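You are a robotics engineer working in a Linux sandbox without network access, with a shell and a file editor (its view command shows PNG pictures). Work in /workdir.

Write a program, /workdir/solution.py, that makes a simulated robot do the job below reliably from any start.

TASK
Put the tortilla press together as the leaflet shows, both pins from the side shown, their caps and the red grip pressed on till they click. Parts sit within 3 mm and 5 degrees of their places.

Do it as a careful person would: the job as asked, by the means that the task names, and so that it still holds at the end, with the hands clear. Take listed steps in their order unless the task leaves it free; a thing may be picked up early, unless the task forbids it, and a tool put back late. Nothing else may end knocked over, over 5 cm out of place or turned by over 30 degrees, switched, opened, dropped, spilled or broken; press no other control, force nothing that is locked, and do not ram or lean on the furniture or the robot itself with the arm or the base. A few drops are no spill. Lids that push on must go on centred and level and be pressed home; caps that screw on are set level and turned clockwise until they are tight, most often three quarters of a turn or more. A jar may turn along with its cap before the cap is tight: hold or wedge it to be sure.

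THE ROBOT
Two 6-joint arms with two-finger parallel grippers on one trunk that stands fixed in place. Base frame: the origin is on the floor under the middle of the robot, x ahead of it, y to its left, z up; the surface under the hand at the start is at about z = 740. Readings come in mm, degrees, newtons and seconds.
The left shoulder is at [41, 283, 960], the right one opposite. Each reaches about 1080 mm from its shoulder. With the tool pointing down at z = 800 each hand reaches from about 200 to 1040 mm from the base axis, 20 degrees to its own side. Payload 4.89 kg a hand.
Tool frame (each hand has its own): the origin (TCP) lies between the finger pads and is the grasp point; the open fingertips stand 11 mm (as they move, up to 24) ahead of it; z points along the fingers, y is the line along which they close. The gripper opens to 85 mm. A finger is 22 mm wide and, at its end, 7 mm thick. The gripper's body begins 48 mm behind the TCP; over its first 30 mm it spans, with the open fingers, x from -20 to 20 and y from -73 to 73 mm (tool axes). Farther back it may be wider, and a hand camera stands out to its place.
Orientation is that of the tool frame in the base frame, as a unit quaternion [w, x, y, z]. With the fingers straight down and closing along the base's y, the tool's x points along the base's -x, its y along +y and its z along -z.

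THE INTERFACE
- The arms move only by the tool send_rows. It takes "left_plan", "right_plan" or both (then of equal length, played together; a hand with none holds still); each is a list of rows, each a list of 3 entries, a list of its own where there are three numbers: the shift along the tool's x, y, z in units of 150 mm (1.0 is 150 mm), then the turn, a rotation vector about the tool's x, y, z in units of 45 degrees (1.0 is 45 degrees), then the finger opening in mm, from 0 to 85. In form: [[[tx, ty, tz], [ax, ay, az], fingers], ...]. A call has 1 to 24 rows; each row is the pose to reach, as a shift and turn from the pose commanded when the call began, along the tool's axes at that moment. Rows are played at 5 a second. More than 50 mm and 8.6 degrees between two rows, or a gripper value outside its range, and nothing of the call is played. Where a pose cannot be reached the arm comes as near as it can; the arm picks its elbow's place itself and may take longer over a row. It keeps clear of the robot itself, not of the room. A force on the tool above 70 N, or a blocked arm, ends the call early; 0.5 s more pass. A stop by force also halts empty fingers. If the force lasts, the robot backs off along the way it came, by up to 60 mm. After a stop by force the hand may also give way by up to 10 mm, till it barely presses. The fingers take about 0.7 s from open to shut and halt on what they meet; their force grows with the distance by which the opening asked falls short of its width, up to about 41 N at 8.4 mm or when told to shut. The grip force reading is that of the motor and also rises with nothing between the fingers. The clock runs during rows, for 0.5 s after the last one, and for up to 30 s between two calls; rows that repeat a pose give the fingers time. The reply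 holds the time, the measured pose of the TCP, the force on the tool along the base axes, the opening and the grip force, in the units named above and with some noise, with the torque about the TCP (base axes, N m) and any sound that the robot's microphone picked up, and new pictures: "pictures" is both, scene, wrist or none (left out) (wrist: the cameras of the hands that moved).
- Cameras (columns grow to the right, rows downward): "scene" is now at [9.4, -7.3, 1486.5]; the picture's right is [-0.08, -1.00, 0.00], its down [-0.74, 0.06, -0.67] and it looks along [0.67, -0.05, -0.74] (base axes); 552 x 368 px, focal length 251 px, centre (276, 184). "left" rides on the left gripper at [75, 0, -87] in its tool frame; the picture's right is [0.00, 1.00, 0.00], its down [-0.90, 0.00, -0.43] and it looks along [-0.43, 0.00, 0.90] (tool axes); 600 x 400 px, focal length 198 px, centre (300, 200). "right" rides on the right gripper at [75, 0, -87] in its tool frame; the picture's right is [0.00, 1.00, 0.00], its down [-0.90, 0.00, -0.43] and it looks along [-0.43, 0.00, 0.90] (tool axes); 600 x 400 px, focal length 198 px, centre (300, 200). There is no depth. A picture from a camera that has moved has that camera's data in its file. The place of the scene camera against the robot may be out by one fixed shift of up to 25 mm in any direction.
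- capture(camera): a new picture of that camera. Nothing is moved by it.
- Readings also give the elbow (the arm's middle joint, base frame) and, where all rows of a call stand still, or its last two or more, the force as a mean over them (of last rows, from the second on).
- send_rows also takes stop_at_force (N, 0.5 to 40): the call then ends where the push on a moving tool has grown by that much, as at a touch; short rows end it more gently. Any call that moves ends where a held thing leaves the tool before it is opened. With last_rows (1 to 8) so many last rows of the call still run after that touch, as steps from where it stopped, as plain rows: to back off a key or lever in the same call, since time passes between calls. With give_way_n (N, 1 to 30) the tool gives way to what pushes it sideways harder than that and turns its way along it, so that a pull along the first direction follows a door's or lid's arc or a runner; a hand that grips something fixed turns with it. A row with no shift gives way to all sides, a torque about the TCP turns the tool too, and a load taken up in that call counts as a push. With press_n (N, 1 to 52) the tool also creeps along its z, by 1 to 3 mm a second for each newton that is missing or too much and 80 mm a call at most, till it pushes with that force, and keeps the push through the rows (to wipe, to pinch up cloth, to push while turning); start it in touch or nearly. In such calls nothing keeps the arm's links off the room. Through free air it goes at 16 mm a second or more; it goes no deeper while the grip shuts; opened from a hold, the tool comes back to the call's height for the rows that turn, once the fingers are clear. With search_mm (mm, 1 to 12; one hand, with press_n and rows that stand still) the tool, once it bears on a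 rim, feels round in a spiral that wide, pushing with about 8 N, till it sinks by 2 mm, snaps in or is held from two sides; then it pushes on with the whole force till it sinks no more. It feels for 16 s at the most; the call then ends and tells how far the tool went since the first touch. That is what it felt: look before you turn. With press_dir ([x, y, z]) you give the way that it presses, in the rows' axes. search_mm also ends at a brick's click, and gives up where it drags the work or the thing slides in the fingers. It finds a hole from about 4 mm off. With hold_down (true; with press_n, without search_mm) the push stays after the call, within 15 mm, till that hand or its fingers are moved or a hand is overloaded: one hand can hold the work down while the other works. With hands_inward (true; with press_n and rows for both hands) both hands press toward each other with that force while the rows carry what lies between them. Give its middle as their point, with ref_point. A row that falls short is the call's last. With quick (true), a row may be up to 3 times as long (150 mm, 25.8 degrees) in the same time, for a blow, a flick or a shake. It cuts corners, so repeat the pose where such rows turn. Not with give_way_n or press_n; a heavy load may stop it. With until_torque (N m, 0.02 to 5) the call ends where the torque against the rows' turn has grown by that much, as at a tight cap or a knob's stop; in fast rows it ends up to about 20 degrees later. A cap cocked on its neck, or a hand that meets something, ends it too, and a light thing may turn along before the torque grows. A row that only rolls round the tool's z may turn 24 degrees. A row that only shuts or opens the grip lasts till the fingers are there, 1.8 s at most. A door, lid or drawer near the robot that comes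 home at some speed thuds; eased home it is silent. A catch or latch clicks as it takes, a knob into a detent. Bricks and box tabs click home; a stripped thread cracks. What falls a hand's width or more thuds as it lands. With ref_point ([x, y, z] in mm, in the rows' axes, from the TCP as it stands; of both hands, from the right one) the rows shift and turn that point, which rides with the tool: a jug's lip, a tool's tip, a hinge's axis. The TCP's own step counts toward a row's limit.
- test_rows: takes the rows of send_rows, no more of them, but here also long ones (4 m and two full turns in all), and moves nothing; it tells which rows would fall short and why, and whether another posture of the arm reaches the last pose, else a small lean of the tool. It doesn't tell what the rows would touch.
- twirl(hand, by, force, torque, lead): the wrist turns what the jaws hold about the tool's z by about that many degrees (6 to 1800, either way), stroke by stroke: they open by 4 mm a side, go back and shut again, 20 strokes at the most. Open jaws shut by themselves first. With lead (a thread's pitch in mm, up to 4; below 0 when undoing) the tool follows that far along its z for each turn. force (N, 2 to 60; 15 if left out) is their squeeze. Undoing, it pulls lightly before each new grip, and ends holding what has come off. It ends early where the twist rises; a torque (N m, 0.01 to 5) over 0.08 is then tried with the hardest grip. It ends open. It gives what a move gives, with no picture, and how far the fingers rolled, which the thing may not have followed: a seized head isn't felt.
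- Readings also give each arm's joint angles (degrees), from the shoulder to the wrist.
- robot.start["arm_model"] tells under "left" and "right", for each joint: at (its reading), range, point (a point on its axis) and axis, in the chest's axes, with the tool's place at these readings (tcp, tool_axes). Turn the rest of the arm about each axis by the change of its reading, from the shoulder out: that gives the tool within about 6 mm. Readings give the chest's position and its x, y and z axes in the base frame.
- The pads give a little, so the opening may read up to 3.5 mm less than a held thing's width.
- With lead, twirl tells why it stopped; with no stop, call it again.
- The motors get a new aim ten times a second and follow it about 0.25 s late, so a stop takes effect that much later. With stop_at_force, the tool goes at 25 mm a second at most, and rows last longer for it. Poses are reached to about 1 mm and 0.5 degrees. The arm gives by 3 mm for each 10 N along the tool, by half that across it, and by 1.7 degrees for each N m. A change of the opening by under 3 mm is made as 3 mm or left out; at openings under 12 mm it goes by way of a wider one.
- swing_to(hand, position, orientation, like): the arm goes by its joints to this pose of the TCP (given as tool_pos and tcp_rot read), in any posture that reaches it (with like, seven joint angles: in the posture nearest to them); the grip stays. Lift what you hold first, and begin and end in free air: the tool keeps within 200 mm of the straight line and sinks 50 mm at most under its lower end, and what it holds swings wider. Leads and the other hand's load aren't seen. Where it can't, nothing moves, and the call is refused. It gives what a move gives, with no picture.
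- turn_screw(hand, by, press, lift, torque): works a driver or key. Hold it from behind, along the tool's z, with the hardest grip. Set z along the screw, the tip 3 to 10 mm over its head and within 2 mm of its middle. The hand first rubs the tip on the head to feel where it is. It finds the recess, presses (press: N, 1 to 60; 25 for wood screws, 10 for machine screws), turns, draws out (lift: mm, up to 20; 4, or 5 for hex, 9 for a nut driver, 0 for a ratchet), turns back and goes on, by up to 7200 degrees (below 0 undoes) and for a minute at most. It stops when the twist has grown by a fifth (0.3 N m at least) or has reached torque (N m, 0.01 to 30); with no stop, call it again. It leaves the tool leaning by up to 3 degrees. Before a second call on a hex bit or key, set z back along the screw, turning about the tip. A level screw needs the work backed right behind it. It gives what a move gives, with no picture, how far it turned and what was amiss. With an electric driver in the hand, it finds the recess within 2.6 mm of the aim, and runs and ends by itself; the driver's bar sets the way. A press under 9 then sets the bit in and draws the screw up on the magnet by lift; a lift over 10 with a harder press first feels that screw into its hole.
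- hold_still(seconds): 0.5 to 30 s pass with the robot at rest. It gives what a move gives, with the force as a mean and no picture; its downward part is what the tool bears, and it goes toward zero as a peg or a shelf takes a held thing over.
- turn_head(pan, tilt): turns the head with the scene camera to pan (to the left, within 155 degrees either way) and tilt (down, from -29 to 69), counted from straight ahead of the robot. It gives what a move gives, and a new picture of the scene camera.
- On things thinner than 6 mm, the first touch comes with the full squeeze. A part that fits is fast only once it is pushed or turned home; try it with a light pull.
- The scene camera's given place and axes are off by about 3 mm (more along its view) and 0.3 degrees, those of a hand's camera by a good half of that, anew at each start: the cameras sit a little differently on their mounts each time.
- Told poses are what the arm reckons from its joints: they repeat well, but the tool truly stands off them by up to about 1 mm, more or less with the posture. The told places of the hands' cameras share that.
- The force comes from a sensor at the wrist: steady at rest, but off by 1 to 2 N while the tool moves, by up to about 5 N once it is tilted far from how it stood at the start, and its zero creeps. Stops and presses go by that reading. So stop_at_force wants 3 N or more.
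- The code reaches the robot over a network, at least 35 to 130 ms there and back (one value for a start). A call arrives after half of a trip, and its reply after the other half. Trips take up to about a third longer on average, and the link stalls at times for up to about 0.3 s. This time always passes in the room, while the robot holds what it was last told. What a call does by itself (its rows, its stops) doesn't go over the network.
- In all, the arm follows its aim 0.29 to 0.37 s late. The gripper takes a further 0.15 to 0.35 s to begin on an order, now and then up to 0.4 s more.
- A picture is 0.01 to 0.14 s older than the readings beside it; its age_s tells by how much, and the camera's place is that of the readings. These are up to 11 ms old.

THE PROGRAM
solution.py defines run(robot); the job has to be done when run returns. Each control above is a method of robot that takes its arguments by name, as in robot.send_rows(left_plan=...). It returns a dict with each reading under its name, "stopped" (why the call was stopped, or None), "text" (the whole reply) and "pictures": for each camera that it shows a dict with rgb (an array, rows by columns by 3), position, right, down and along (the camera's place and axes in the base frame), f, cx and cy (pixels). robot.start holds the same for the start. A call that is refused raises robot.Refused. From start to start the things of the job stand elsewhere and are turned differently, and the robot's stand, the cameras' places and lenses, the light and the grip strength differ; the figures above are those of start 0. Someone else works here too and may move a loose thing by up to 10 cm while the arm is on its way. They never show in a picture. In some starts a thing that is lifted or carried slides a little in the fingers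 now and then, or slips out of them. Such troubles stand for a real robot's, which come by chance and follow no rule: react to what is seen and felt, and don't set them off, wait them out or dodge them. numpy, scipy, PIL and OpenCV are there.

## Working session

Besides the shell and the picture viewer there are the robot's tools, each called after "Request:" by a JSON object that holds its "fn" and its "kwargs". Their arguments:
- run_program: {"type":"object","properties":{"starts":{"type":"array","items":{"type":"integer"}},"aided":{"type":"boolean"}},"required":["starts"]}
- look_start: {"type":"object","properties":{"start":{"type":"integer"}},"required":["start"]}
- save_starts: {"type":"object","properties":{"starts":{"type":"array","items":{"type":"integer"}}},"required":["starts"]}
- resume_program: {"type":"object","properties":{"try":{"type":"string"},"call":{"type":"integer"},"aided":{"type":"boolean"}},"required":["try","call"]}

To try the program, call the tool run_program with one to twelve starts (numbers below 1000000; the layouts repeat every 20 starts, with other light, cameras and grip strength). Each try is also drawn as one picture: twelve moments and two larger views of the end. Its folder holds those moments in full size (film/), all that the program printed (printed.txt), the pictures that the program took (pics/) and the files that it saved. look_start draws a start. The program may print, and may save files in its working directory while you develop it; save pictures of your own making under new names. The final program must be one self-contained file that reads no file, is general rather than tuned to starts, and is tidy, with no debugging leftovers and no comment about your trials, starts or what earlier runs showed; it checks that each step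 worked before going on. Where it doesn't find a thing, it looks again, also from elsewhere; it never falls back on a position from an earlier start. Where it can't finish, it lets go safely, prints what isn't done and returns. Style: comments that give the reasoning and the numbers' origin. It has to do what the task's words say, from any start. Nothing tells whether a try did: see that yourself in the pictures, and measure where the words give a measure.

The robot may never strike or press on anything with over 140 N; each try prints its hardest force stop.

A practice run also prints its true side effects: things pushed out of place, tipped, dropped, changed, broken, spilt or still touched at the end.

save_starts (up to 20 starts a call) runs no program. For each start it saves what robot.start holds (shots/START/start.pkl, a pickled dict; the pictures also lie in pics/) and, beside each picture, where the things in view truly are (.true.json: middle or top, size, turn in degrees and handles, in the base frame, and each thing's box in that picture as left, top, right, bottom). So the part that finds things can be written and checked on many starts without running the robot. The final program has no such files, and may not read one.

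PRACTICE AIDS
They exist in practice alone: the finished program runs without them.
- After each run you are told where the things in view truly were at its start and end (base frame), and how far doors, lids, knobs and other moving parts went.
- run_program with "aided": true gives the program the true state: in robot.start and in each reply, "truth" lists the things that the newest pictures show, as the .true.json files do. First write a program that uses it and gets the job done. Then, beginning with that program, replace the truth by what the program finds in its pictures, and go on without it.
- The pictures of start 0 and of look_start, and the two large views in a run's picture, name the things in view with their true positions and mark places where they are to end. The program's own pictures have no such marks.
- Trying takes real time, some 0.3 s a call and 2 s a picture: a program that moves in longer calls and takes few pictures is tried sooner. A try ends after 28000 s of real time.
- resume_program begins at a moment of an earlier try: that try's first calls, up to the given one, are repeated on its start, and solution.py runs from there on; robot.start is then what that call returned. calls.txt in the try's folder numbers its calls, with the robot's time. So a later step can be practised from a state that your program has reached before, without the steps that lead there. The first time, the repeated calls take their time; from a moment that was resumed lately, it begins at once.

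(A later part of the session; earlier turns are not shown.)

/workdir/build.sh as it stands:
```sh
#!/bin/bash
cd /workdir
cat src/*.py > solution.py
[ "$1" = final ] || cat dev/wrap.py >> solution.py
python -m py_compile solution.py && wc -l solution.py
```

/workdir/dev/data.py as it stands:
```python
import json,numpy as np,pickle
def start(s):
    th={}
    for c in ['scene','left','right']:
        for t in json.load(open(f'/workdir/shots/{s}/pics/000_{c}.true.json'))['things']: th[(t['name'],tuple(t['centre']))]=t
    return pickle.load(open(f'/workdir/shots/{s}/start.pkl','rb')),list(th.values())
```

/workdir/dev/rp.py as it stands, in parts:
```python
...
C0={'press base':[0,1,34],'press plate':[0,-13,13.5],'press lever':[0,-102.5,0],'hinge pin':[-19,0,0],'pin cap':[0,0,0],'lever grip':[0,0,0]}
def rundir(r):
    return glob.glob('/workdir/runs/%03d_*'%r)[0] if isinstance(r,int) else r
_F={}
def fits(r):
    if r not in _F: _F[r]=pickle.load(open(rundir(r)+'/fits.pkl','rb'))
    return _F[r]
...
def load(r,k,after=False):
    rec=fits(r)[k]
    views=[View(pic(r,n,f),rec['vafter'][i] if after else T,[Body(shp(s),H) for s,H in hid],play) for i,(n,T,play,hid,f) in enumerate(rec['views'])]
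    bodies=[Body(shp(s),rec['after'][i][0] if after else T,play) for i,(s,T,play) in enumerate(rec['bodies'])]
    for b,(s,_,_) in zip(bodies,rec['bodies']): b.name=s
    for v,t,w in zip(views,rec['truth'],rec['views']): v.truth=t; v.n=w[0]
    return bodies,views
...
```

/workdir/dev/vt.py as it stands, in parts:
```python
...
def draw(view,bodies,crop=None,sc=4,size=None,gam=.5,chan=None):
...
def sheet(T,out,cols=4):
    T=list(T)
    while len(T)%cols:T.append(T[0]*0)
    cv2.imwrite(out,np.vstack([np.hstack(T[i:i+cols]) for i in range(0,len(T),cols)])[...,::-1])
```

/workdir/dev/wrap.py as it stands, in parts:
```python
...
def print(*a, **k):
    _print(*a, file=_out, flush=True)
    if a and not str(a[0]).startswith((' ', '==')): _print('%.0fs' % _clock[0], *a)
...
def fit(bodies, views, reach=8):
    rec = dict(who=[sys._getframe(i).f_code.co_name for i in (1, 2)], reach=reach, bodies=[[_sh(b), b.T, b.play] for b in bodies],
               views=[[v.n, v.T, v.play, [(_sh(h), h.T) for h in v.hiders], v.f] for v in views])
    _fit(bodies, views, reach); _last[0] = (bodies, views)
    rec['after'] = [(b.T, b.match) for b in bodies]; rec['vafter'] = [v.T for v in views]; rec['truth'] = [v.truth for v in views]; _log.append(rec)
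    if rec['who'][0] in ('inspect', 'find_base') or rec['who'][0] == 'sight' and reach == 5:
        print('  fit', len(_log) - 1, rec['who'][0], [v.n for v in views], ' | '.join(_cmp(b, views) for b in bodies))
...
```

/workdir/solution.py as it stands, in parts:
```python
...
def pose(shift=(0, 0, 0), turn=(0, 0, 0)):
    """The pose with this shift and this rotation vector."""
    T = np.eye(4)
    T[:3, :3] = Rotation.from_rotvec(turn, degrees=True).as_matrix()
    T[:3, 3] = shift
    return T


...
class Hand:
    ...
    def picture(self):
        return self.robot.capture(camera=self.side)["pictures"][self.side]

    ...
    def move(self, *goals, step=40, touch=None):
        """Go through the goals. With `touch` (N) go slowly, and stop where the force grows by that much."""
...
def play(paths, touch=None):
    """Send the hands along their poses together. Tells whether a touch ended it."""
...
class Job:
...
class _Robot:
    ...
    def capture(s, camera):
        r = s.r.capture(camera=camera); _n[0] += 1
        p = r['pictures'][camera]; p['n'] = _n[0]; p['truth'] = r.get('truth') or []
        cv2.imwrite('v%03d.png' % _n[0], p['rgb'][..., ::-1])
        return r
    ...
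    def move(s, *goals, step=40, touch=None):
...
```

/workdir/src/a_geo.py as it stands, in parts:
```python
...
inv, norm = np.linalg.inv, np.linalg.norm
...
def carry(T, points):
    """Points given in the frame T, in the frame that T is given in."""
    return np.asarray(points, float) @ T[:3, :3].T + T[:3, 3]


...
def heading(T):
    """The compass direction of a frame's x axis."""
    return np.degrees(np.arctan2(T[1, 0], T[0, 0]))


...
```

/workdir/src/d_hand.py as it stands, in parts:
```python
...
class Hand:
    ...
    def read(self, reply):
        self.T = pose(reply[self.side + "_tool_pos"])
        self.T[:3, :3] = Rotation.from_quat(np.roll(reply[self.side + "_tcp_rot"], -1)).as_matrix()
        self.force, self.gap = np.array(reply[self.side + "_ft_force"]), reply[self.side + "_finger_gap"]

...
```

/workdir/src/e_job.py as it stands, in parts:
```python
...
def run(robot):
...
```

```bash
cd /workdir && sed -n '/== grip/,$p' runs/013_start7/log.txt | sed -E 's/\| (plate|pin|cap) [^|]*//g' | cut -c1-190 | head -24; echo; sed -n '/== lever/,/== cap 2/p' runs/013_start3/log.txt | sed -E 's/\| (plate|cap) [^|]*//g' | cut -c1-220 | grep -v recognise | head -50
```

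```text
== grip
  recognise 23 1.83 grip 0.00 e [-0.3 -0.9 -0.7] 0.5 t90
  recognise 63 1.89 grip 0.00 e [ 0.9 -0.6 -0.6] 0.3 t90
  refine 229 [63, 64] grip 0.99 e [ 0.7 -0.6 -0.1] 0.3 t90 [99 91]
  last view 0.99
   514s take r [ 690.3 -426.3  770.2] F [-0.2 -0.1  2.1] gap 42.3  
   516s take r [ 690.3 -426.5  770.3] F [-0.8  0.5  1.8] gap 25.2  
  fit 237 sight [65, 66] grip 0.71 e [ 0.3  0.3 -0.2] -81.5 t90 | base 0.38 e [ 1.   0.2 -1.7] -0.3 t0 | lever 0.63 e [ 1.9  0.4 -1.1] 0.1 t90 
  slid [ 0.6  0.1  0.7 -0.1  0.1  0.3] gap 25.2
   531s slide_in r [335.8 -19.1 814.4] F [-0.5  0.3  1.9] gap 26.4 TOUCH 
  fit 243 sight [67, 68] grip 0.95 e [ 0.6 -0.2  0.1] -81.9 t90 | base 0.39 e [ 1.  -0.1 -2.1] -0.3 t0 | lever 0.63 e [ 2.  -0.3 -1.8] 0.4 t90 
  slid [ 0.8 -0.1 -0.  -0.1  0.3  0.2] gap 26.4
   538s slide_in r [335.5 -20.7 814.2] F [-0.7  0.6  1.6] gap 26.4 TOUCH 
  fit 249 sight [69, 70] grip 0.94 e [-0.   0.6  1. ] -102.3 t90 | base 0.38 e [ 0.5 -0.4 -2.4] -0.2 t0 | lever 0.67 e [ 2.6 -1.1 -2. ] -0.4 t90 
  slid [ 0.8 -0.1 -0.2 -0.1  0.2  0.1] gap 26.4
   546s slide_in r [335.6 -22.1 813.6] F [-0.8  0.5  1.3] gap 26.4 TOUCH 
  fit 252 sight [71, 72] grip 0.94 e [0.5 0.7 0.9] -105.2 t90 | base 0.39 e [ 0.4 -0.7 -2.7] -0.2 t0 | lever 0.68 e [ 3.1 -0.7 -2.3] -0.1 t90 
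  slid [ 0.8 -0.  -0.1 -0.1  0.3  0.1] gap 26.4
   552s slide_in r [335.1 -23.3 813.6] F [-0.4 -0.4  1.3] gap 26.4 TOUCH 
grip: the grip does not go on
   567s recover r [ 690.9 -426.2  770.2] F [ 0.2 -0.8  1.8] gap 26.4 TOUCH 
   569s let_go r [ 690.9 -426.2  770.3] F [ 0.1 -0.8  1.8] gap 38.7  
== grip
  recognise 74 1.70 grip 0.00 e [ 2.2  0.1 -0.7] 179.7 t90

== lever
  refine 141 [40, 41] lever 0.58 e [ 2.1 -2.8 -8.3] 0.0 t90 [54 58]
  last view 0.73
   296s take r [ 564.2 -351.2  771.6] F [-1.   1.1  0.1] gap 32.5  
   298s take r [ 564.2 -351.2  771.7] F [-0.9  1.   0.2] gap 15.7  
  fit 149 sight [42] lever 0.72 e [ -2.3  -0.4 -13.1] -0.1 t89 | base 0.92 e [-0.7 -0.6 -1.4] 0.2 t0 | pin 0.00 e [-390.6  275.    16.7] 31.1 t90 
  slid [-0.1  0.   2.4 -0.1  5.5 -0. ] gap 15.7
   311s lay_in r [556.4  -7.3 817.5] F [-1.4  0.7 -0.9] gap 16.1 TOUCH 
   313s let_go r [556.3  -7.3 817.5] F [-1.3  0.9  0.4] gap 27.6  
  fit 150 inspect [43, 44] base 0.65 e [ 0.1 -0.4 -1.1] 0.1 t0 | pin 0.71 e [-0.6 -0.  -1.4] 83.5 t89 | lever 0.64 e [ 1.3 -0.1 -2.3] 0.2 t90
  faults lever [-0.1  1.7 -1.3 -0.5  1.7 -1.1]
   334s take r [557.4  -6.3 812.6] F [-0.4  0.5  0.5] gap 31.8  
   336s take r [557.4  -6.3 812.6] F [-0.1  0.7  0.4] gap 16.1  
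  fit 155 sight [45] lever 0.75 e [ -2.2  -0.5 -13.4] 0.3 t90 | base 0.85 e [-0.6 -0.6 -1.1] 0.1 t0 | pin 0.00 e [-390.9  274.6   17. ] 31.1 t90 
  slid [-4.9  0.   9.6 -0.   6.7  0.2] gap 16.1
   342s lay_in r [561.3  -7.7 824. ] F [-1.8  1.  -1.2] gap 16.1 TOUCH 
   344s let_go r [561.3  -7.7 824. ] F [-1.8  1.   0. ] gap 28.0  
  fit 156 inspect [46, 47] base 0.56 e [ 0.1 -0.6 -0.9] 0.2 t0 | pin 0.69 e [-0.6 -0.3 -1.1] 83.4 t89 | lever 0.66 e [ 1.3  0.4 -2.8] 0.5 t90
  faults lever [ 0.6  1.6 -2.2 -0.5  1.6 -1.5]
   365s take r [557.9  -7.6 812.1] F [-0.3  0.8  0. ] gap 32.5  
   367s take r [557.8  -7.6 812.2] F [-0.2  0.6  0.2] gap 16.1  
  fit 162 sight [48] lever 0.73 e [  0.7  -0.4 -13.4] 0.3 t90 | base 0.74 e [-0.6 -0.8 -0.9] 0.3 t0 | pin 0.00 e [-391.   274.3   17.3] 31.2 t90 
  slid [-3.  -0.1  9.  -0.1  6.7 -0.1] gap 16.1
   373s lay_in r [560.   -7.5 821.9] F [-1.3  0.5 -1. ] gap 16.1 TOUCH 
   375s let_go r [560.   -7.5 821.9] F [-0.9  0.6  0. ] gap 28.0  
  fit 163 inspect [49, 50] base 0.61 e [ 0.3 -0.4 -1. ] 0.2 t0 | pin 0.68 e [-0.4  0.1 -0.8] 83.5 t89 | lever 0.67 e [ 1.5  0.5 -2.4] 0.5 t90
  faults lever [ 0.8  0.6 -1.5 -0.4  0.6 -1.3]
== pin 2
  refine 180 [51, 52] pin 0.66 e [-0.8 -0.5 -0.7] 2.9 t90 [66 55]
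  last view 0.65
   403s take r [ 817.3 -305.5  772.1] F [-0.9  0.1  0.4] gap 34.6  
   405s take r [ 817.3 -305.5  772.1] F [-0.8  0.1  0.8] gap 18.5  
  fit 184 sight [53, 54] pin 0.89 e [-0.6 -1.4 -0.7] -26.8 t90 | base 0.46 e [ 0.3  0.3 -0.6] -0.4 t0 | pin 0.87 e [ 0.2  1.1 -0.8] 83.2 t89 | lever 0.65 e [ 0.5  0.8 -1.7] 0.4 t90
  slid [-0.4  0.1 -0.7 -0.2 -0.2  0.1] gap 18.5
   420s slide_in r [637.9 -97.5 813.1] F [-0.6  0.7 -1. ] gap 18.5 TOUCH 
  fit 186 sight [55, 56] pin 0.91 e [-0.6 -1.1 -0.5] -2.5 t89 | base 0.46 e [ 0.   0.2 -0.4] -0.4 t0 | pin 0.86 e [ 0.6  1.  -0.4] 82.8 t89 | lever 0.66 e [ 0.2  0.4 -1.6] 0.5 t90
  slid [-0.5  0.  -0.9 -0.2  0.3 -0.1] gap 18.5
   428s slide_in r [638.  -98.  813.1] F [-1.   1.   0.5] gap 18.5 TOUCH 
  fit 188 sight [57, 58] pin 0.90 e [ 0.2 -1.6 -0.3] -6.1 t89 | base 0.48 e [ 0.6  0.5 -0.5] -0.5 t0 | pin 0.84 e [ 0.8  1.5 -0.4] 83.0 t89 | lever 0.64 e [ 0.8  0.8 -1.7] 0.4 t90
  slid [-0.7  0.1 -0.6 -0.2  0.3 -0.2] gap 18.5
   436s slide_in r [638.2 -97.8 813.5] F [-0.4  0.5 -0.7] gap 18.5 TOUCH 
  fit 190 sight [59, 60] pin 0.92 e [-0.2 -1.2  0.2] -3.3 t89 | base 0.49 e [ 0.   0.4 -0.4] -0.4 t0 | pin 0.87 e [ 0.9  1.6 -0.1] 82.7 t89 | lever 0.61 e [ 0.1  0.7 -1.7] 0.6 t90
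  slid [-0.6  0.  -0.8 -0.2  0.3 -0.2] gap 18.5
   444s slide_in r [637.5 -97.2 813. ] F [-1.2 -0.6 -0.7] gap 18.5 TOUCH 
pin 2: the pin does not go on
   458s recover r [ 817.7 -305.9  771.9] F [-0.1  0.3  1.5] gap 18.5 TOUCH 
   459s let_go r [ 817.7 -305.9  771.9] F [-0.2  0.   0.6] gap 30.4  
== pin 2
  refine 201 [65, 66] pin 0.70 e [-0.9 -0.3 -0.3] 3.1 t90 [69 64]
  last view 0.77
```

```bash
cd /workdir && sed -i "s#return glob.glob('/workdir/runs/%03d_\*'%r)\[0\] if isinstance(r,int) else r#return glob.glob('/workdir/runs/%03d_*'%r)[0] if isinstance(r,int) else '/workdir/runs/%03d_start%s'%(int(r.split('.')[0]),r.split('.')[1])#" dev/rp.py && cat > tmp/show.py <<'EOF'
exec(open('/workdir/dev/vt.py').read()); exec(open('/workdir/dev/rp.py').read())
# usage: show.py out cols size run.start:fit[:full][:raw][:x,y,h] ...
out,cols,size=sys.argv[1],int(sys.argv[2]),int(sys.argv[3]);T=[]
for a in sys.argv[4:]:
    p=a.split(':');b,v=load(p[0],int(p[1]),True)
    crops=[np.array(eval(q),float) for q in p[2:] if ',' in q]
    for i,w in enumerate(v):
        crop=np.array((0,-100,600,500)) if 'full' in p else None
        if crops: c=crops[min(i,len(crops)-1)];crop=np.r_[c[:2]-c[2],c[:2]+c[2]]
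        im=draw(w,[] if 'raw' in p else b,crop=crop,size=size)
        im=cv2.resize(im,(size,size));cv2.putText(im,':'.join(p[:2])+' v%d'%w.n,(4,14),0,.45,(255,255,255));T.append(im)
sheet(T,out,cols)
EOF
python tmp/show.py tmp/o.png 2 760 13.7:237:300,200,200:440,150,110 13.3:184:300,150,150:170,130,110; python - <<'EOF'
exec(open('/workdir/dev/vt.py').read()); exec(open('/workdir/dev/rp.py').read())
for r,k in (('13.7',237),('13.7',243),('13.7',252),('13.3',184),('13.3',190)):
    b,v=load(r,k,True)
    print(r,k,[(t['name'][-5:],t['centre'],t['yaw'],t['tilt']) for t in v[-1].truth if t['name'] in('press lever','press base','lever grip','hinge pin')])
    print('    ',[(x.name[-5:],x.T[:3,3].round(1).tolist(),round(heading(x.T),1)) for x in b if x.name in('press lever','press base','lever grip','hinge pin')])
EOF
```

```text
13.7 237 [(' base', [485.0, -6.0, 774.0], -85.0, 0), ('lever', [483.0, -6.0, 797.0], -85.0, 90), ('e pin', [386.0, -17.0, 773.0], -171.0, 89), ('e pin', [585.0, 1.0, 796.0], -167.0, 90), (' grip', [320.0, -20.0, 795.0], -94.0, 90)]
     [(' grip', [320.3, -19.7, 794.8], np.float64(-175.5)), (' base', [484.8, -5.9, 738.3], np.float64(-85.3)), ('e pin', [388.1, -35.9, 772.6], np.float64(-84.9)), ('lever', [587.0, 3.5, 795.3], np.float64(-84.9)), ('e pin', [587.4, -18.5, 796.2], np.float64(-85.3))]
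13.7 243 [(' base', [485.0, -6.0, 774.0], -85.0, 0), ('lever', [484.0, -6.0, 797.0], -85.0, 90), ('e pin', [386.0, -17.0, 773.0], -171.0, 89), ('e pin', [586.0, 1.0, 797.0], -170.0, 89), (' grip', [322.0, -20.0, 797.0], -93.0, 90)]
     [(' grip', [322.6, -20.2, 797.1], np.float64(-174.9)), (' base', [484.9, -6.2, 737.9], np.float64(-85.3)), ('e pin', [388.5, -36.8, 771.9], np.float64(-85.2)), ('lever', [588.0, 3.2, 794.6], np.float64(-84.6)), ('e pin', [588.7, -19.2, 795.6], np.float64(-85.2))]
13.7 252 [(' base', [486.0, -6.0, 774.0], -85.0, 0), ('lever', [485.0, -7.0, 797.0], -84.0, 90), ('e pin', [387.0, -17.0, 773.0], -171.0, 89), ('e pin', [586.0, 1.0, 797.0], -174.0, 90), (' grip', [324.0, -23.0, 795.0], -69.0, 90)]
     [(' grip', [324.5, -22.3, 795.9], np.float64(-174.2)), (' base', [485.3, -6.7, 737.3], np.float64(-85.2)), ('e pin', [388.8, -37.6, 771.2], np.float64(-85.2)), ('lever', [590.1, 2.8, 794.1], np.float64(-84.1)), ('e pin', [589.9, -20.2, 794.9], np.float64(-84.7))]
13.3 184 [(' base', [543.0, -6.0, 774.0], -93.0, 0), ('lever', [540.0, -7.0, 797.0], -93.0, 90), ('e pin', [640.0, -88.0, 797.0], -66.0, 90), ('e pin', [443.0, -4.0, 773.0], -176.0, 89), (' grip', [734.0, -368.0, 752.0], -180.0, 90)]
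     [('e pin', [638.5, -108.4, 796.4], np.float64(-92.8)), (' base', [542.2, -5.6, 739.4], np.float64(-93.4)), ('e pin', [442.3, -21.9, 772.2], np.float64(-92.8)), ('lever', [642.9, -10.8, 795.5], np.float64(-92.6))]
13.3 190 [(' base', [543.0, -6.0, 774.0], -93.0, 0), ('lever', [540.0, -7.0, 797.0], -93.0, 90), ('e pin', [639.0, -88.0, 796.0], -90.0, 89), ('e pin', [443.0, -4.0, 773.0], -176.0, 89), (' grip', [734.0, -368.0, 752.0], -180.0, 90)]
     [('e pin', [637.7, -108.2, 796.2], np.float64(-93.3)), (' base', [541.8, -5.5, 739.6], np.float64(-93.4)), ('e pin', [442.8, -21.4, 772.9], np.float64(-93.3)), ('lever', [642.5, -10.6, 795.3], np.float64(-92.4))]
```

View /workdir/tmp/o.png

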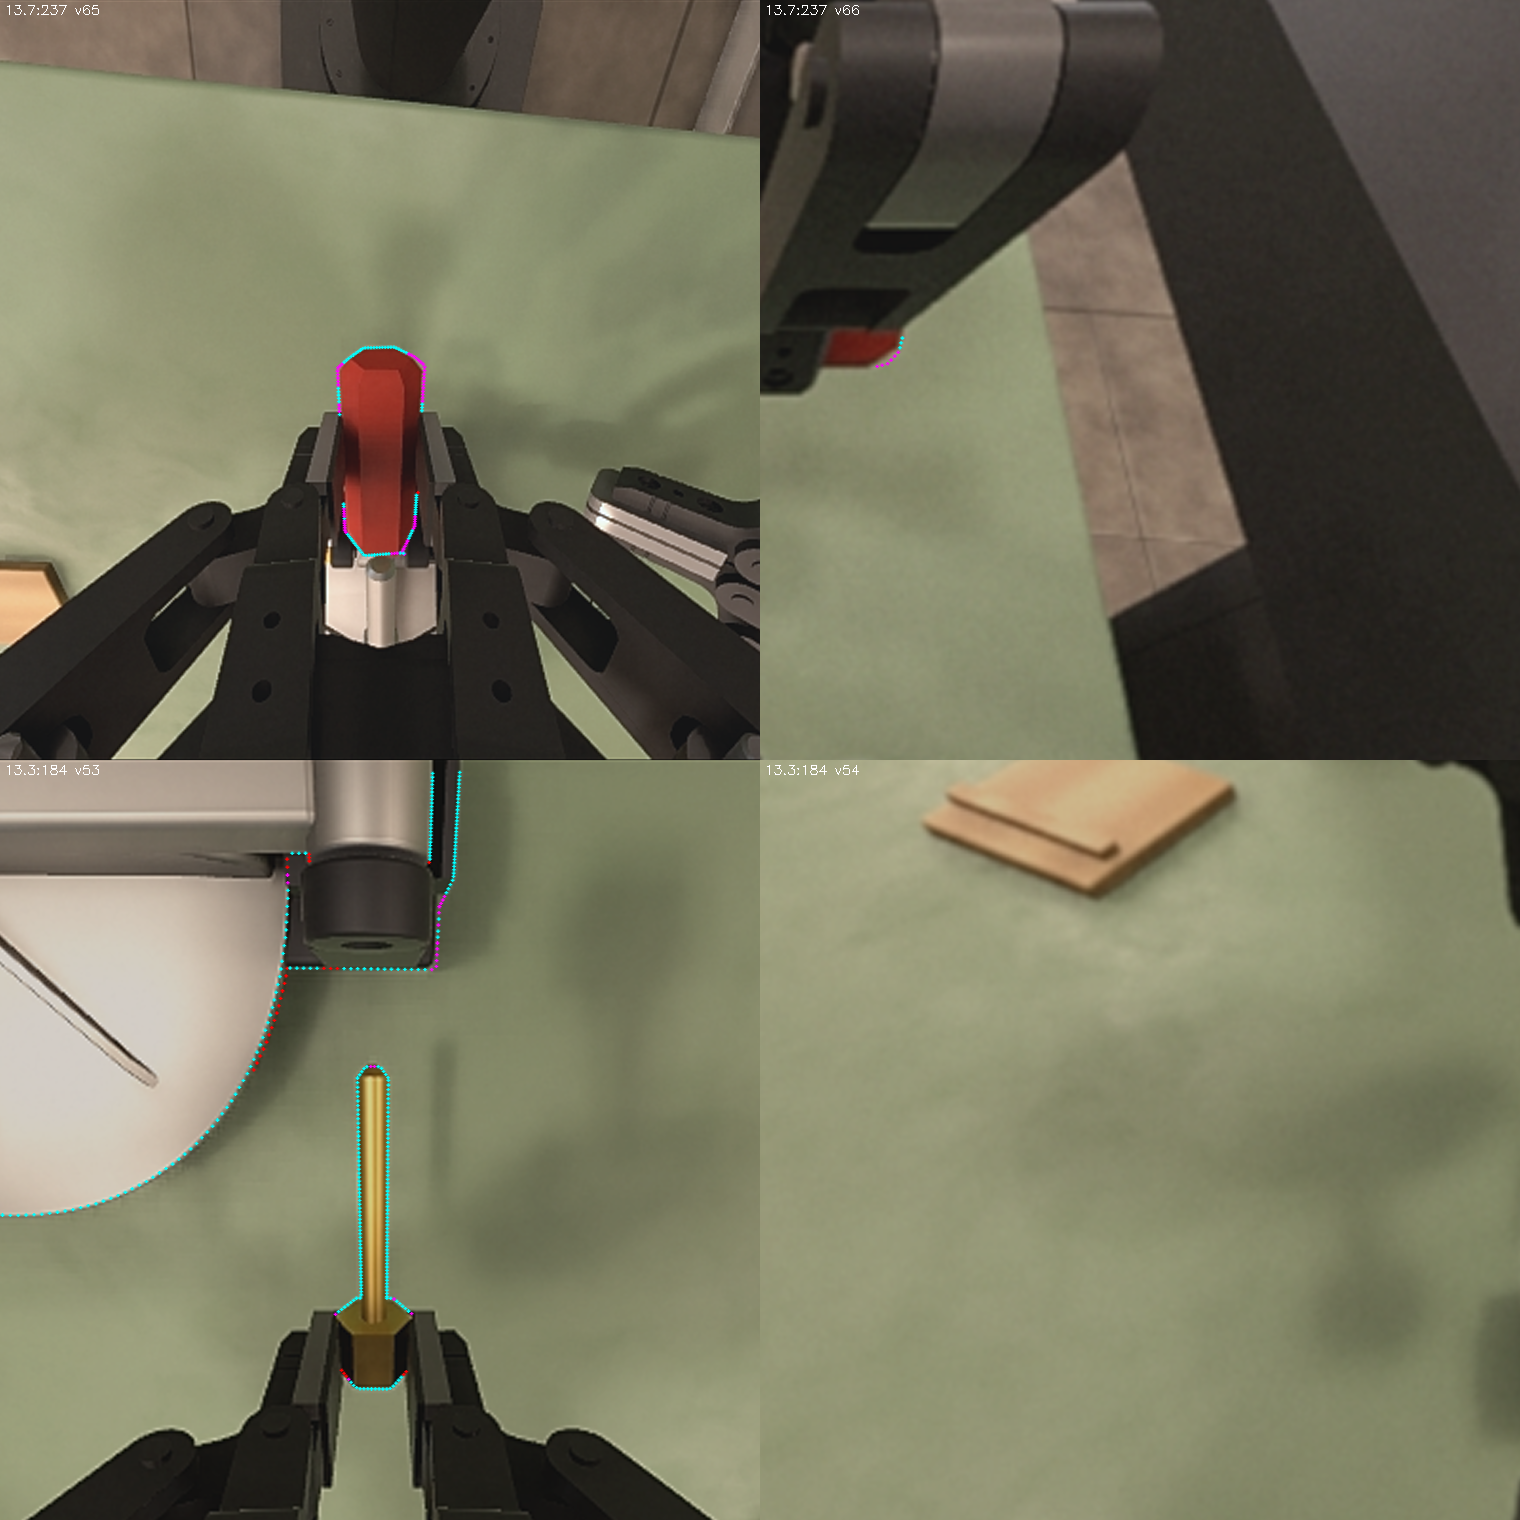

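```bash
cd /workdir && cat > tmp/st.py <<'EOF'
exec(open('/workdir/dev/vt.py').read()); exec(open('/workdir/dev/rp.py').read())
np.set_printoptions(precision=1)
import collections
R=collections.defaultdict(list)
for r in sys.argv[1:]:
    for k,rec in enumerate(fits(r)):
        if not(rec['who'][0]=='inspect' or rec['who'][0]=='sight' and rec['reach']==5): continue
        tr=[t for v in rec['truth'] for t in v]
        E=[]
        for (n,_,_),(T,m) in zip(rec['bodies'],rec['after']):
            c=carry(T,C0[n]);ts=[t for t in tr if t['name']==n]
            e=c-min(ts[::-1],key=lambda t:norm(c-t['centre']))['centre'] if ts else np.full(3,np.nan)
            E.append((n,e if norm(e)<20 else e*np.nan,m))
        key=rec['who'][0]+(' '+E[0][0] if rec['who'][0]=='sight' else '')
        for i,(n,e,m) in enumerate(E): R[key,('held ' if i==0 and key!='inspect' else '')+n].append(np.r_[e,e-E[0][1],m*10])
for k,v in sorted(R.items()):
    v=np.array(v);print('%-20s %-18s n%3d'%(k[0],k[1],len(v)),'abs',np.nanmean(v,0)[:3],np.nanstd(v,0)[:3],'rel',np.nanmean(v,0)[3:6],np.nanstd(v,0)[3:6],'m %.1f %.1f'%(v[:,6].mean(),v[:,6].min()))
EOF
python tmp/st.py 12.0 13.2 13.3 13.4 13.5 13.7 2>/dev/null; python tmp/show.py tmp/o.png 2 760 13.7:237:300,200,200:270,170,120 13.2:166
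```

```text
inspect              hinge pin          n 33 abs [-0.  -0.4 -1.1] [0.6 0.6 1.2] rel [-0.8 -0.4 -0.4] [0.7 0.6 0.8] m 7.9 4.1
inspect              lever grip         n  7 abs [-0.1  0.3 -0.4] [0.4 0.6 0.5] rel [-0.7  0.2  0.2] [0.3 0.4 0.4] m 9.9 9.8
inspect              pin cap            n 33 abs [-0.1  0.  -1. ] [0.6 0.5 1.1] rel [-0.9  0.  -0.3] [0.7 0.5 0.7] m 8.8 7.7
inspect              press base         n 39 abs [ 0.8  0.  -0.8] [0.5 0.3 0.5] rel [0. 0. 0.] [0. 0. 0.] m 6.9 0.3
inspect              press lever        n 20 abs [ 1.1  0.  -1.8] [0.3 1.1 0.6] rel [ 0.5  0.  -1.3] [0.4 1.  0.5] m 6.5 5.5
inspect              press plate        n 32 abs [ 0.4 -0.1 -0. ] [0.4 0.4 0.4] rel [-0.5 -0.1  0.7] [0.3 0.4 0.2] m 9.5 8.9
sight hinge pin      held hinge pin     n 19 abs [ 0.1 -1.5 -0.9] [0.5 0.9 1.4] rel [0. 0. 0.] [0. 0. 0.] m 8.6 7.9
sight hinge pin      hinge pin          n 12 abs [ 0.5  0.8 -0.2] [0.5 0.5 0.3] rel [ 0.4  2.  -0.1] [0.6 0.7 0.4] m 8.3 4.9
sight hinge pin      pin cap            n 12 abs [-0.2  0.6  0.1] [0.5 0.2 0.3] rel [-0.3  1.8  0.2] [0.6 0.4 0.4] m 9.9 9.9
sight hinge pin      press base         n 19 abs [ 0.4  0.5 -0.5] [0.8 0.5 0.7] rel [0.3 2.1 0.4] [0.7 0.8 0.9] m 4.8 4.0
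sight hinge pin      press lever        n 12 abs [ 0.3  0.4 -1.2] [0.3 0.3 0.5] rel [ 0.2  1.6 -1.1] [0.5 0.6 0.4] m 6.7 6.1
sight hinge pin      press plate        n 19 abs [-0.2 -0.3  0.2] [1.5 0.5 0.5] rel [-0.3  1.2  1.1] [1.4 0.8 1.2] m 8.6 7.5
sight lever grip     held lever grip    n 20 abs [ 1.   0.3 -0.5] [0.6 0.4 1.1] rel [0. 0. 0.] [0. 0. 0.] m 8.3 7.1
sight lever grip     hinge pin          n 40 abs [ 1.2 -1.4 -2.7] [1.  1.1 2.1] rel [ 0.2 -1.7 -2.2] [0.9 1.1 2. ] m 6.8 3.6
sight lever grip     pin cap            n 40 abs [ 0.2 -1.2 -2.5] [0.8 0.7 1.9] rel [-0.7 -1.5 -1.8] [0.6 0.8 1.7] m 0.1 0.0
sight lever grip     press base         n 20 abs [ 1.  -0.6 -3.6] [0.5 0.6 1.6] rel [ 0.  -0.9 -3.1] [0.3 0.7 1.5] m 3.7 3.3
sight lever grip     press lever        n 20 abs [ 3.2 -1.  -3.1] [0.8 1.1 1.7] rel [ 2.3 -1.4 -2.6] [0.7 1.1 1.6] m 6.6 6.3
sight lever grip     press plate        n 20 abs [ 3.  -1.9 -1.1] [0.6 0.5 1.2] rel [ 2.  -2.2 -0.6] [0.5 0.6 1. ] m 8.4 8.1
sight pin cap        held pin cap       n 14 abs [-0.  -1.2 -0.8] [0.5 0.6 0.6] rel [0. 0. 0.] [0. 0. 0.] m 7.8 4.9
sight pin cap        hinge pin          n 19 abs [ 0.4 -2.5 -0.4] [0.6 0.9 1. ] rel [ 0.4 -1.5  0.3] [0.7 0.5 0.7] m 8.1 6.3
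sight pin cap        pin cap            n  5 abs [-1.5 -1.1 -0.7] [0.2 0.4 0.3] rel [-1.6 -0.5 -0.4] [0.3 0.4 0.4] m 9.3 9.1
sight pin cap        press base         n 14 abs [ 0.2 -1.  -2.2] [0.7 0.4 1.2] rel [ 0.2  0.1 -1.4] [0.8 0.5 0.8] m 3.4 2.9
sight pin cap        press lever        n  5 abs [ 0.2 -1.6 -1.4] [0.4 0.3 0.4] rel [ 0.1 -1.  -1.1] [0.6 0.1 0.5] m 6.4 6.1
sight pin cap        press plate        n 14 abs [ 0.6 -2.5  0.8] [1.6 0.6 0.4] rel [ 0.6 -1.3  1.7] [1.7 0.4 0.6] m 8.1 7.4
sight press lever    held press lever   n 14 abs [ 0.1  0.  -6.9] [2.9 0.6 5.6] rel [0. 0. 0.] [0. 0. 0.] m 7.5 6.7
sight press lever    hinge pin          n 14 abs [ 0.5 -0.8 -0.9] [0.5 0.1 0.7] rel [-1.5 -0.7  4.6] [3.3 0.3 4.8] m 1.8 0.0
sight press lever    pin cap            n 14 abs [ 0.7  0.2 -1. ] [0.3 0.1 0.3] rel [-2.5  0.2  2.8] [3.4 0.2 5.6] m 1.7 0.0
sight press lever    press base         n 14 abs [ 0.  -0.2 -0.8] [0.5 0.3 0.4] rel [-0.  -0.2  6.1] [2.7 0.5 5.5] m 7.8 6.2
sight press lever    press plate        n 14 abs [-0.3  0.   0.3] [0.7 0.3 0.4] rel [-0.4  0.   7.2] [2.5 0.5 5.5] m 9.8 9.5
sight press plate    held press plate   n  6 abs [ 0.7 -0.1 -0.1] [0.4 0.3 0.3] rel [0. 0. 0.] [0. 0. 0.] m 8.0 7.8
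sight press plate    press base         n  6 abs [ 0.6  0.1 -1.2] [0.4 0.3 0.3] rel [-0.1  0.2 -1.2] [0.4 0.3 0.3] m 8.5 8.4
```

View /workdir/tmp/o.png

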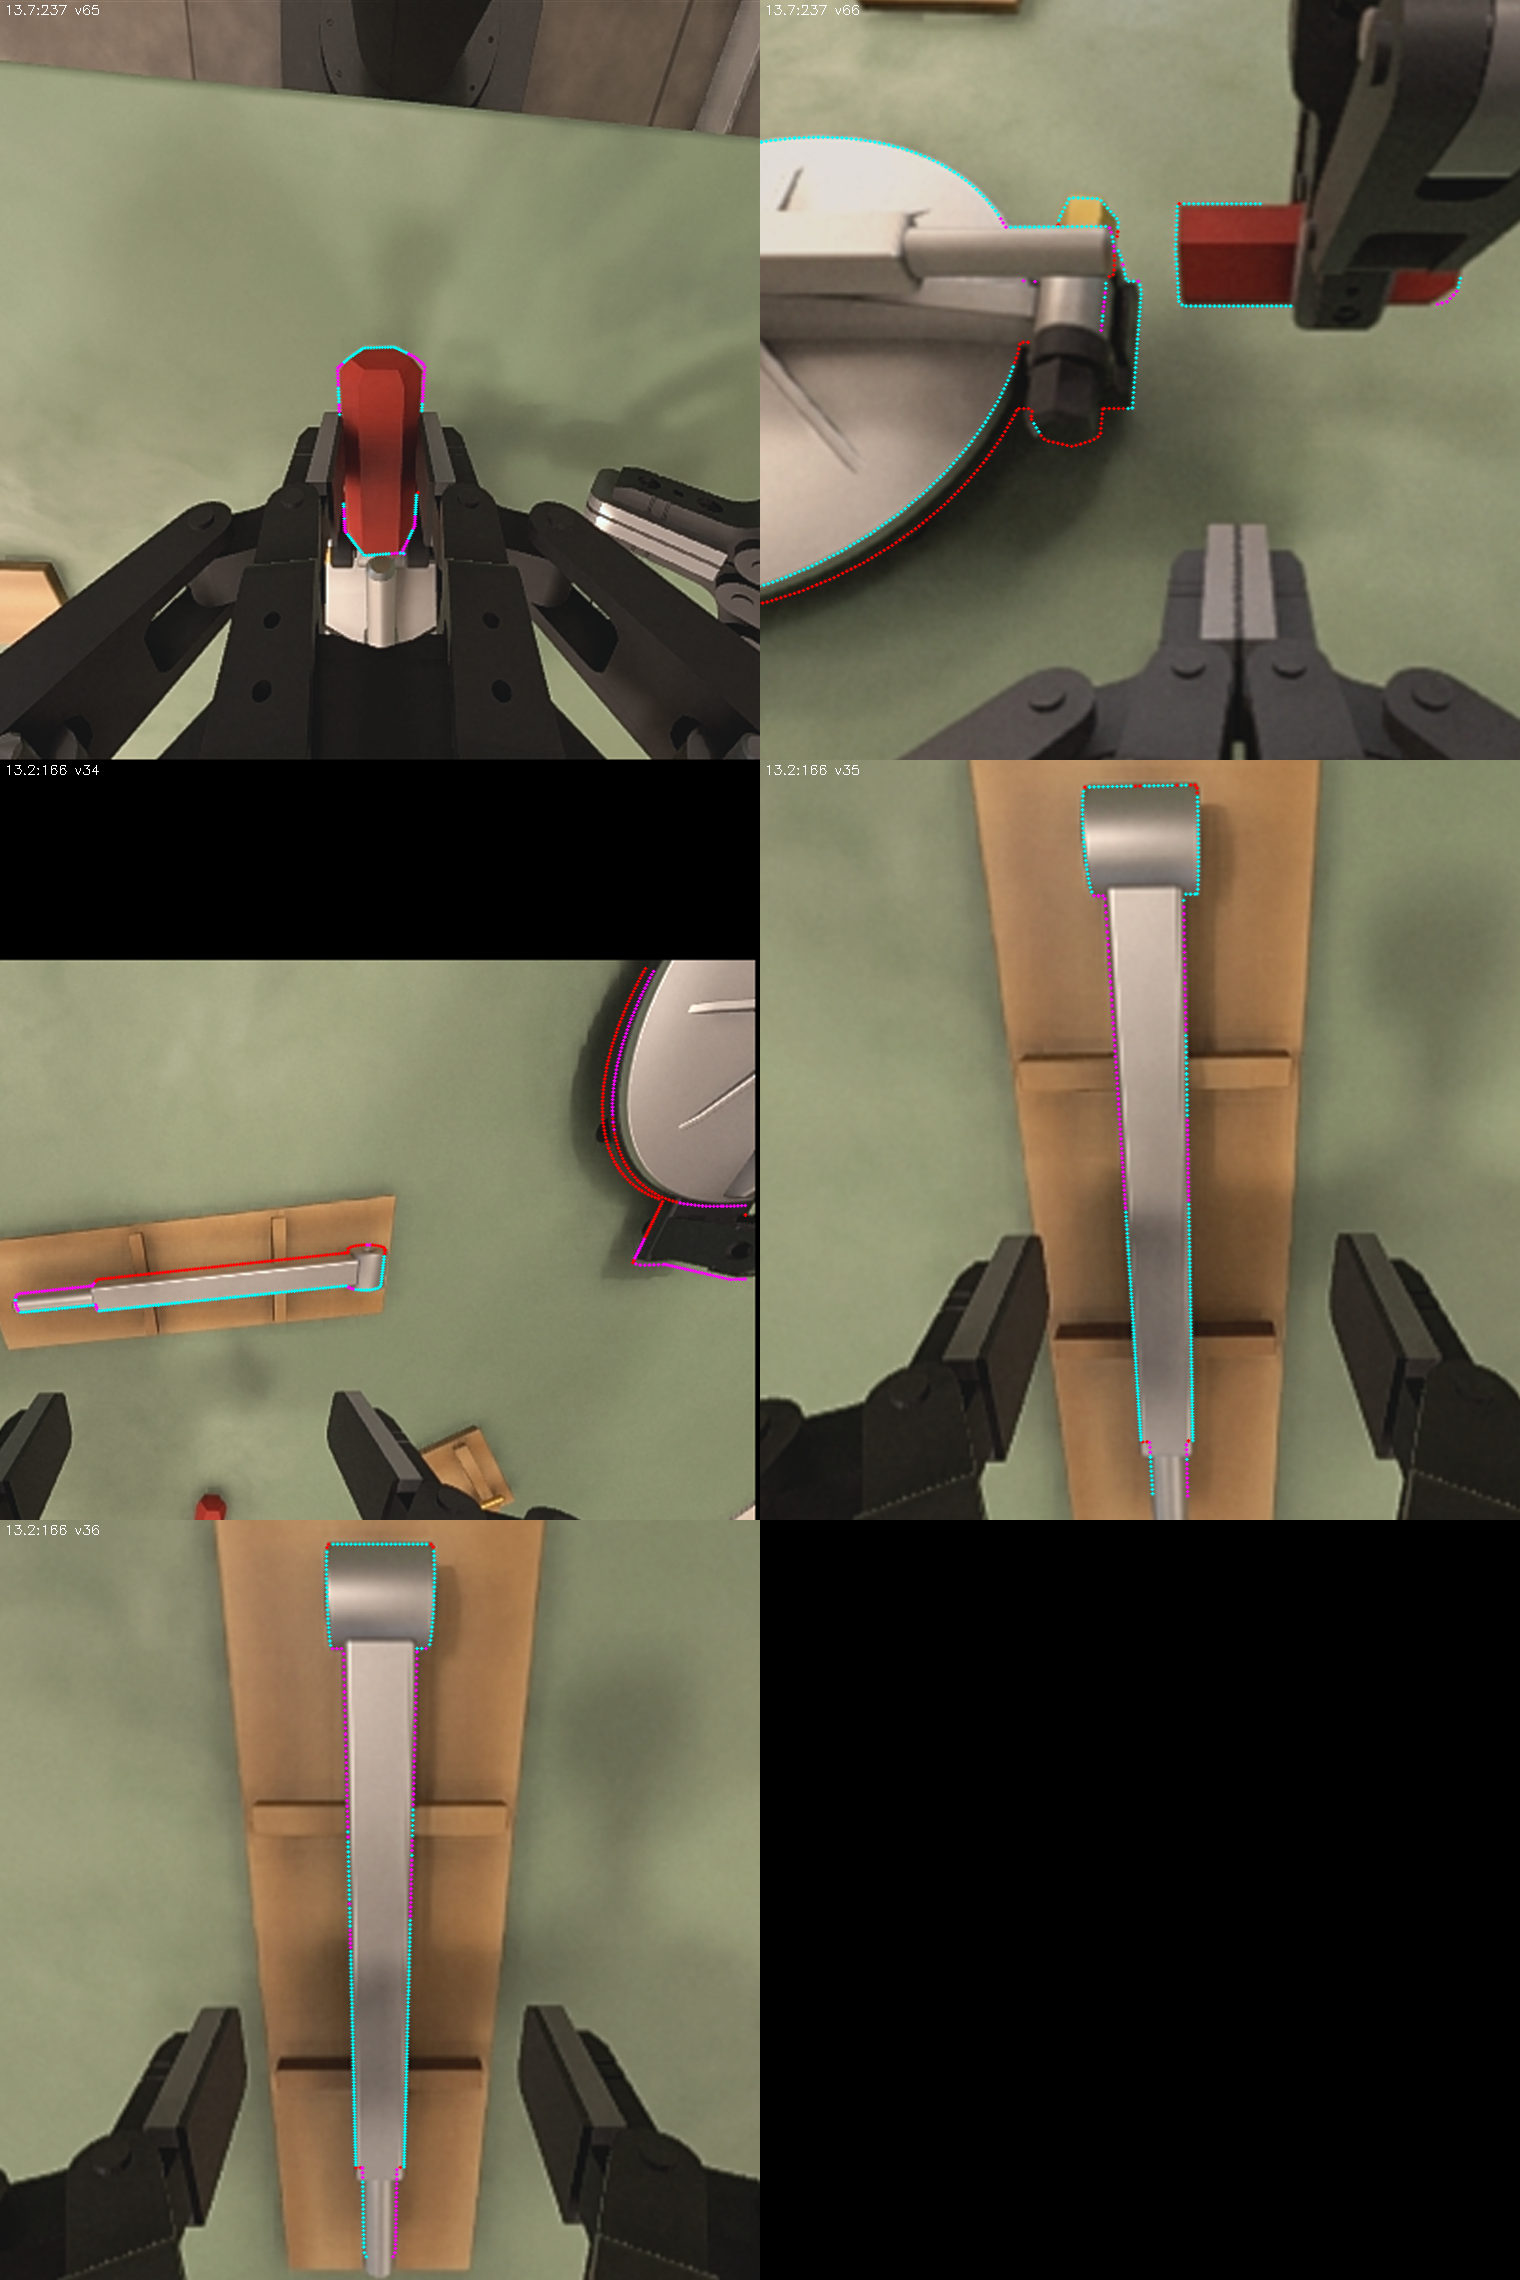

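```bash
cd /workdir && grep -nE ' 41[0-9]\.[0-9] s| 420\.' runs/013_start3/calls.txt; grep -nE ' 52[5-9]\.[0-9] s| 53[01]\.' runs/013_start7/calls.txt; python - <<'EOF'
exec(open('/workdir/dev/vt.py').read())
st,th=start(0)
for t in th: print(t['name'],t['size'],t.get('foot_top_z'))
EOF
cat > tmp/exp.py <<'EOF'
def _run(robot):
    robot.start['pictures'] = {s: robot.r.capture(camera=s)['pictures'][s] for s in ('left', 'right')}
    job = Job(robot); h = job.right; h.opening = 0; job.left.opening = 0
    pin = h.gap < 20
    sg = 1 if pin else -1
    T0 = h.T; axis = sg * T0[:3, 0]; side = np.cross(Z, axis)
    for dy, dz in ((0, 0), (0, 1.2), (0, -1.2), (1.2, 0), (-1.2, 0), (0, 2.4), (2.4, 0), (-2.4, 0), (0, -2.4)):
        T = pose(dy * side + dz * Z) @ T0
        play({h: [T] * 5}); rest = h.force; s = ' off %.1f %.1f:' % (dy, dz)
        for d in (np.arange(12, 30, 1.5) if pin else np.arange(7, 20, 1.5)):
            play({h: [pose(d * axis) @ T] * 4}); f = h.force - rest
            s += ' %.1f(%.0f %.0f %.0f)' % ((h.T[:3, 3] - T0[:3, 3]) @ axis, -f @ axis, f @ side, f[2])
            if -f @ axis > 6.5: break
        p = h.picture()
        h.move(T, step=8)
        print(s, [(t['centre'], t['yaw']) for t in p['truth'] if t['name'] == 'press base'])
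EOF
./build.sh && cat tmp/exp.py >> solution.py
```

```text
203:203 411.2 s send_rows
204:204 414.5 s send_rows
205:205 414.6 s capture
206:206 414.6 s capture
207:207 416.8 s send_rows
208:208 417.9 s send_rows
209:209 419.6 s send_rows
253:253 525.9 s send_rows
254:254 526.0 s capture
255:255 526.1 s capture
256:256 529.5 s send_rows
257:257 531.0 s send_rows
press base [166.0, 230.0, 68.0] [740.0, 808.0]
press plate [166.0, 192.0, 27.0] [740.0, 767.0]
press lever [22.0, 20.0, 225.0] [752.0, 772.0]
hinge pin [16.0, 18.0, 72.0] [747.0, 763.0]
hinge pin [16.0, 18.0, 72.0] [747.0, 763.0]
lever grip [23.0, 27.0, 70.0] [740.0, 763.0]
pin cap [16.0, 18.0, 17.0] [740.0, 756.0]
pin cap [16.0, 18.0, 17.0] [740.0, 756.0]
narrow drying board [260.0, 75.0, 15.0] [740.0, 755.0]
pin rest [90.0, 100.0, 12.0] [740.0, 752.0]
instruction leaflet [420.0, 193.0, 265.0] [740.0, 1005.0]
965 solution.py
```

Request:
{"fn": "resume_program", "kwargs": {"try": "013_start3", "call": 208, "aided": true}}

```text
start 3: the program ran to its end; ended at 601 s after 131 calls; force stops 0; side effects: tp pin0 is still touched; picture: runs/015_start3/film.png
truly, at the start (base frame, mm): press base middle [812.0, -115.0, 774.0], turned -95.0 degrees; press plate middle [666.0, 180.0, 753.0], turned -29.0 degrees; press lever middle [567.0, -363.0, 762.0], turned 19.0 degrees; hinge pin middle [834.0, -279.0, 755.0], turned -121.0 degrees; hinge pin middle [877.0, -305.0, 755.0], turned -121.0 degrees; lever grip middle [734.0, -368.0, 752.0], turned -180.0 degrees; pin cap middle [732.0, 375.0, 748.0], turned 58.0 degrees; pin cap middle [782.0, 371.0, 748.0], turned 124.0 degrees; narrow drying board middle [569.0, -370.0, 747.0], turned -71.0 degrees; pin rest middle [855.0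, -292.0, 746.0], turned -121.0 degrees
truly, at the end (base frame, mm): press base middle [543.0, -6.0, 774.0], turned -93.0 degrees; press plate middle [529.0, -6.0, 776.0], turned -93.0 degrees; press lever middle [540.0, -6.0, 797.0], turned -92.0 degrees; hinge pin middle [638.0, -83.0, 795.0], turned -82.0 degrees; hinge pin middle [443.0, -4.0, 773.0], turned -178.0 degrees; lever grip middle [734.0, -368.0, 752.0], turned -180.0 degrees; pin cap middle [445.0, 30.0, 773.0], turned -102.0 degrees; narrow drying board middle [570.0, -370.0, 747.0], turned -71.0 degrees; pin rest middle [856.0, -292.0, 746.0], turned -121.0 degrees; instruction leaflet middle [917.0, 310.0, 873.0], turned -91.0 degrees
```

Request:
{"fn": "resume_program", "kwargs": {"try": "013_start7", "call": 256, "aided": true}}

```text
start 7: the program ran to its end; ended at 657 s after 97 calls; force stops 0; side effects: tp grip is still touched; picture: runs/016_start7/film.png
truly, at the start (base frame, mm): press base middle [655.0, -88.0, 774.0], turned 0.0 degrees; press plate middle [651.0, 168.0, 753.0], turned -106.0 degrees; press lever middle [499.0, -329.0, 762.0], turned 3.0 degrees; hinge pin middle [639.0, -272.0, 755.0], turned -115.0 degrees; hinge pin middle [685.0, -293.0, 755.0], turned -115.0 degrees; lever grip middle [694.0, -427.0, 752.0], turned 168.0 degrees; pin cap middle [671.0, 381.0, 748.0], turned 94.0 degrees; pin cap middle [703.0, 322.0, 748.0], turned 65.0 degrees; narrow drying board middle [499.0, -337.0, 747.0], turned -87.0 degrees; pin rest middle [662.0, -283.0, 746.0], turned -115.0 degrees; instruction leaflet middle [892.0, 127.0, 873.0], turned -92.0 degrees
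truly, at the end (base frame, mm): press base middle [485.0, -6.0, 774.0], turned -85.0 degrees; press plate middle [472.0, -6.0, 776.0], turned -85.0 degrees; press lever middle [484.0, -5.0, 797.0], turned -86.0 degrees; hinge pin middle [386.0, -17.0, 773.0], turned -170.0 degrees; hinge pin middle [586.0, 0.0, 797.0], turned -173.0 degrees; lever grip middle [328.0, -20.0, 794.0], turned -90.0 degrees; pin cap middle [384.0, 16.0, 773.0], turned 4.0 degrees; narrow drying board middle [500.0, -337.0, 747.0], turned -87.0 degrees; pin rest middle [668.0, -285.0, 746.0], turned -114.0 degrees
```

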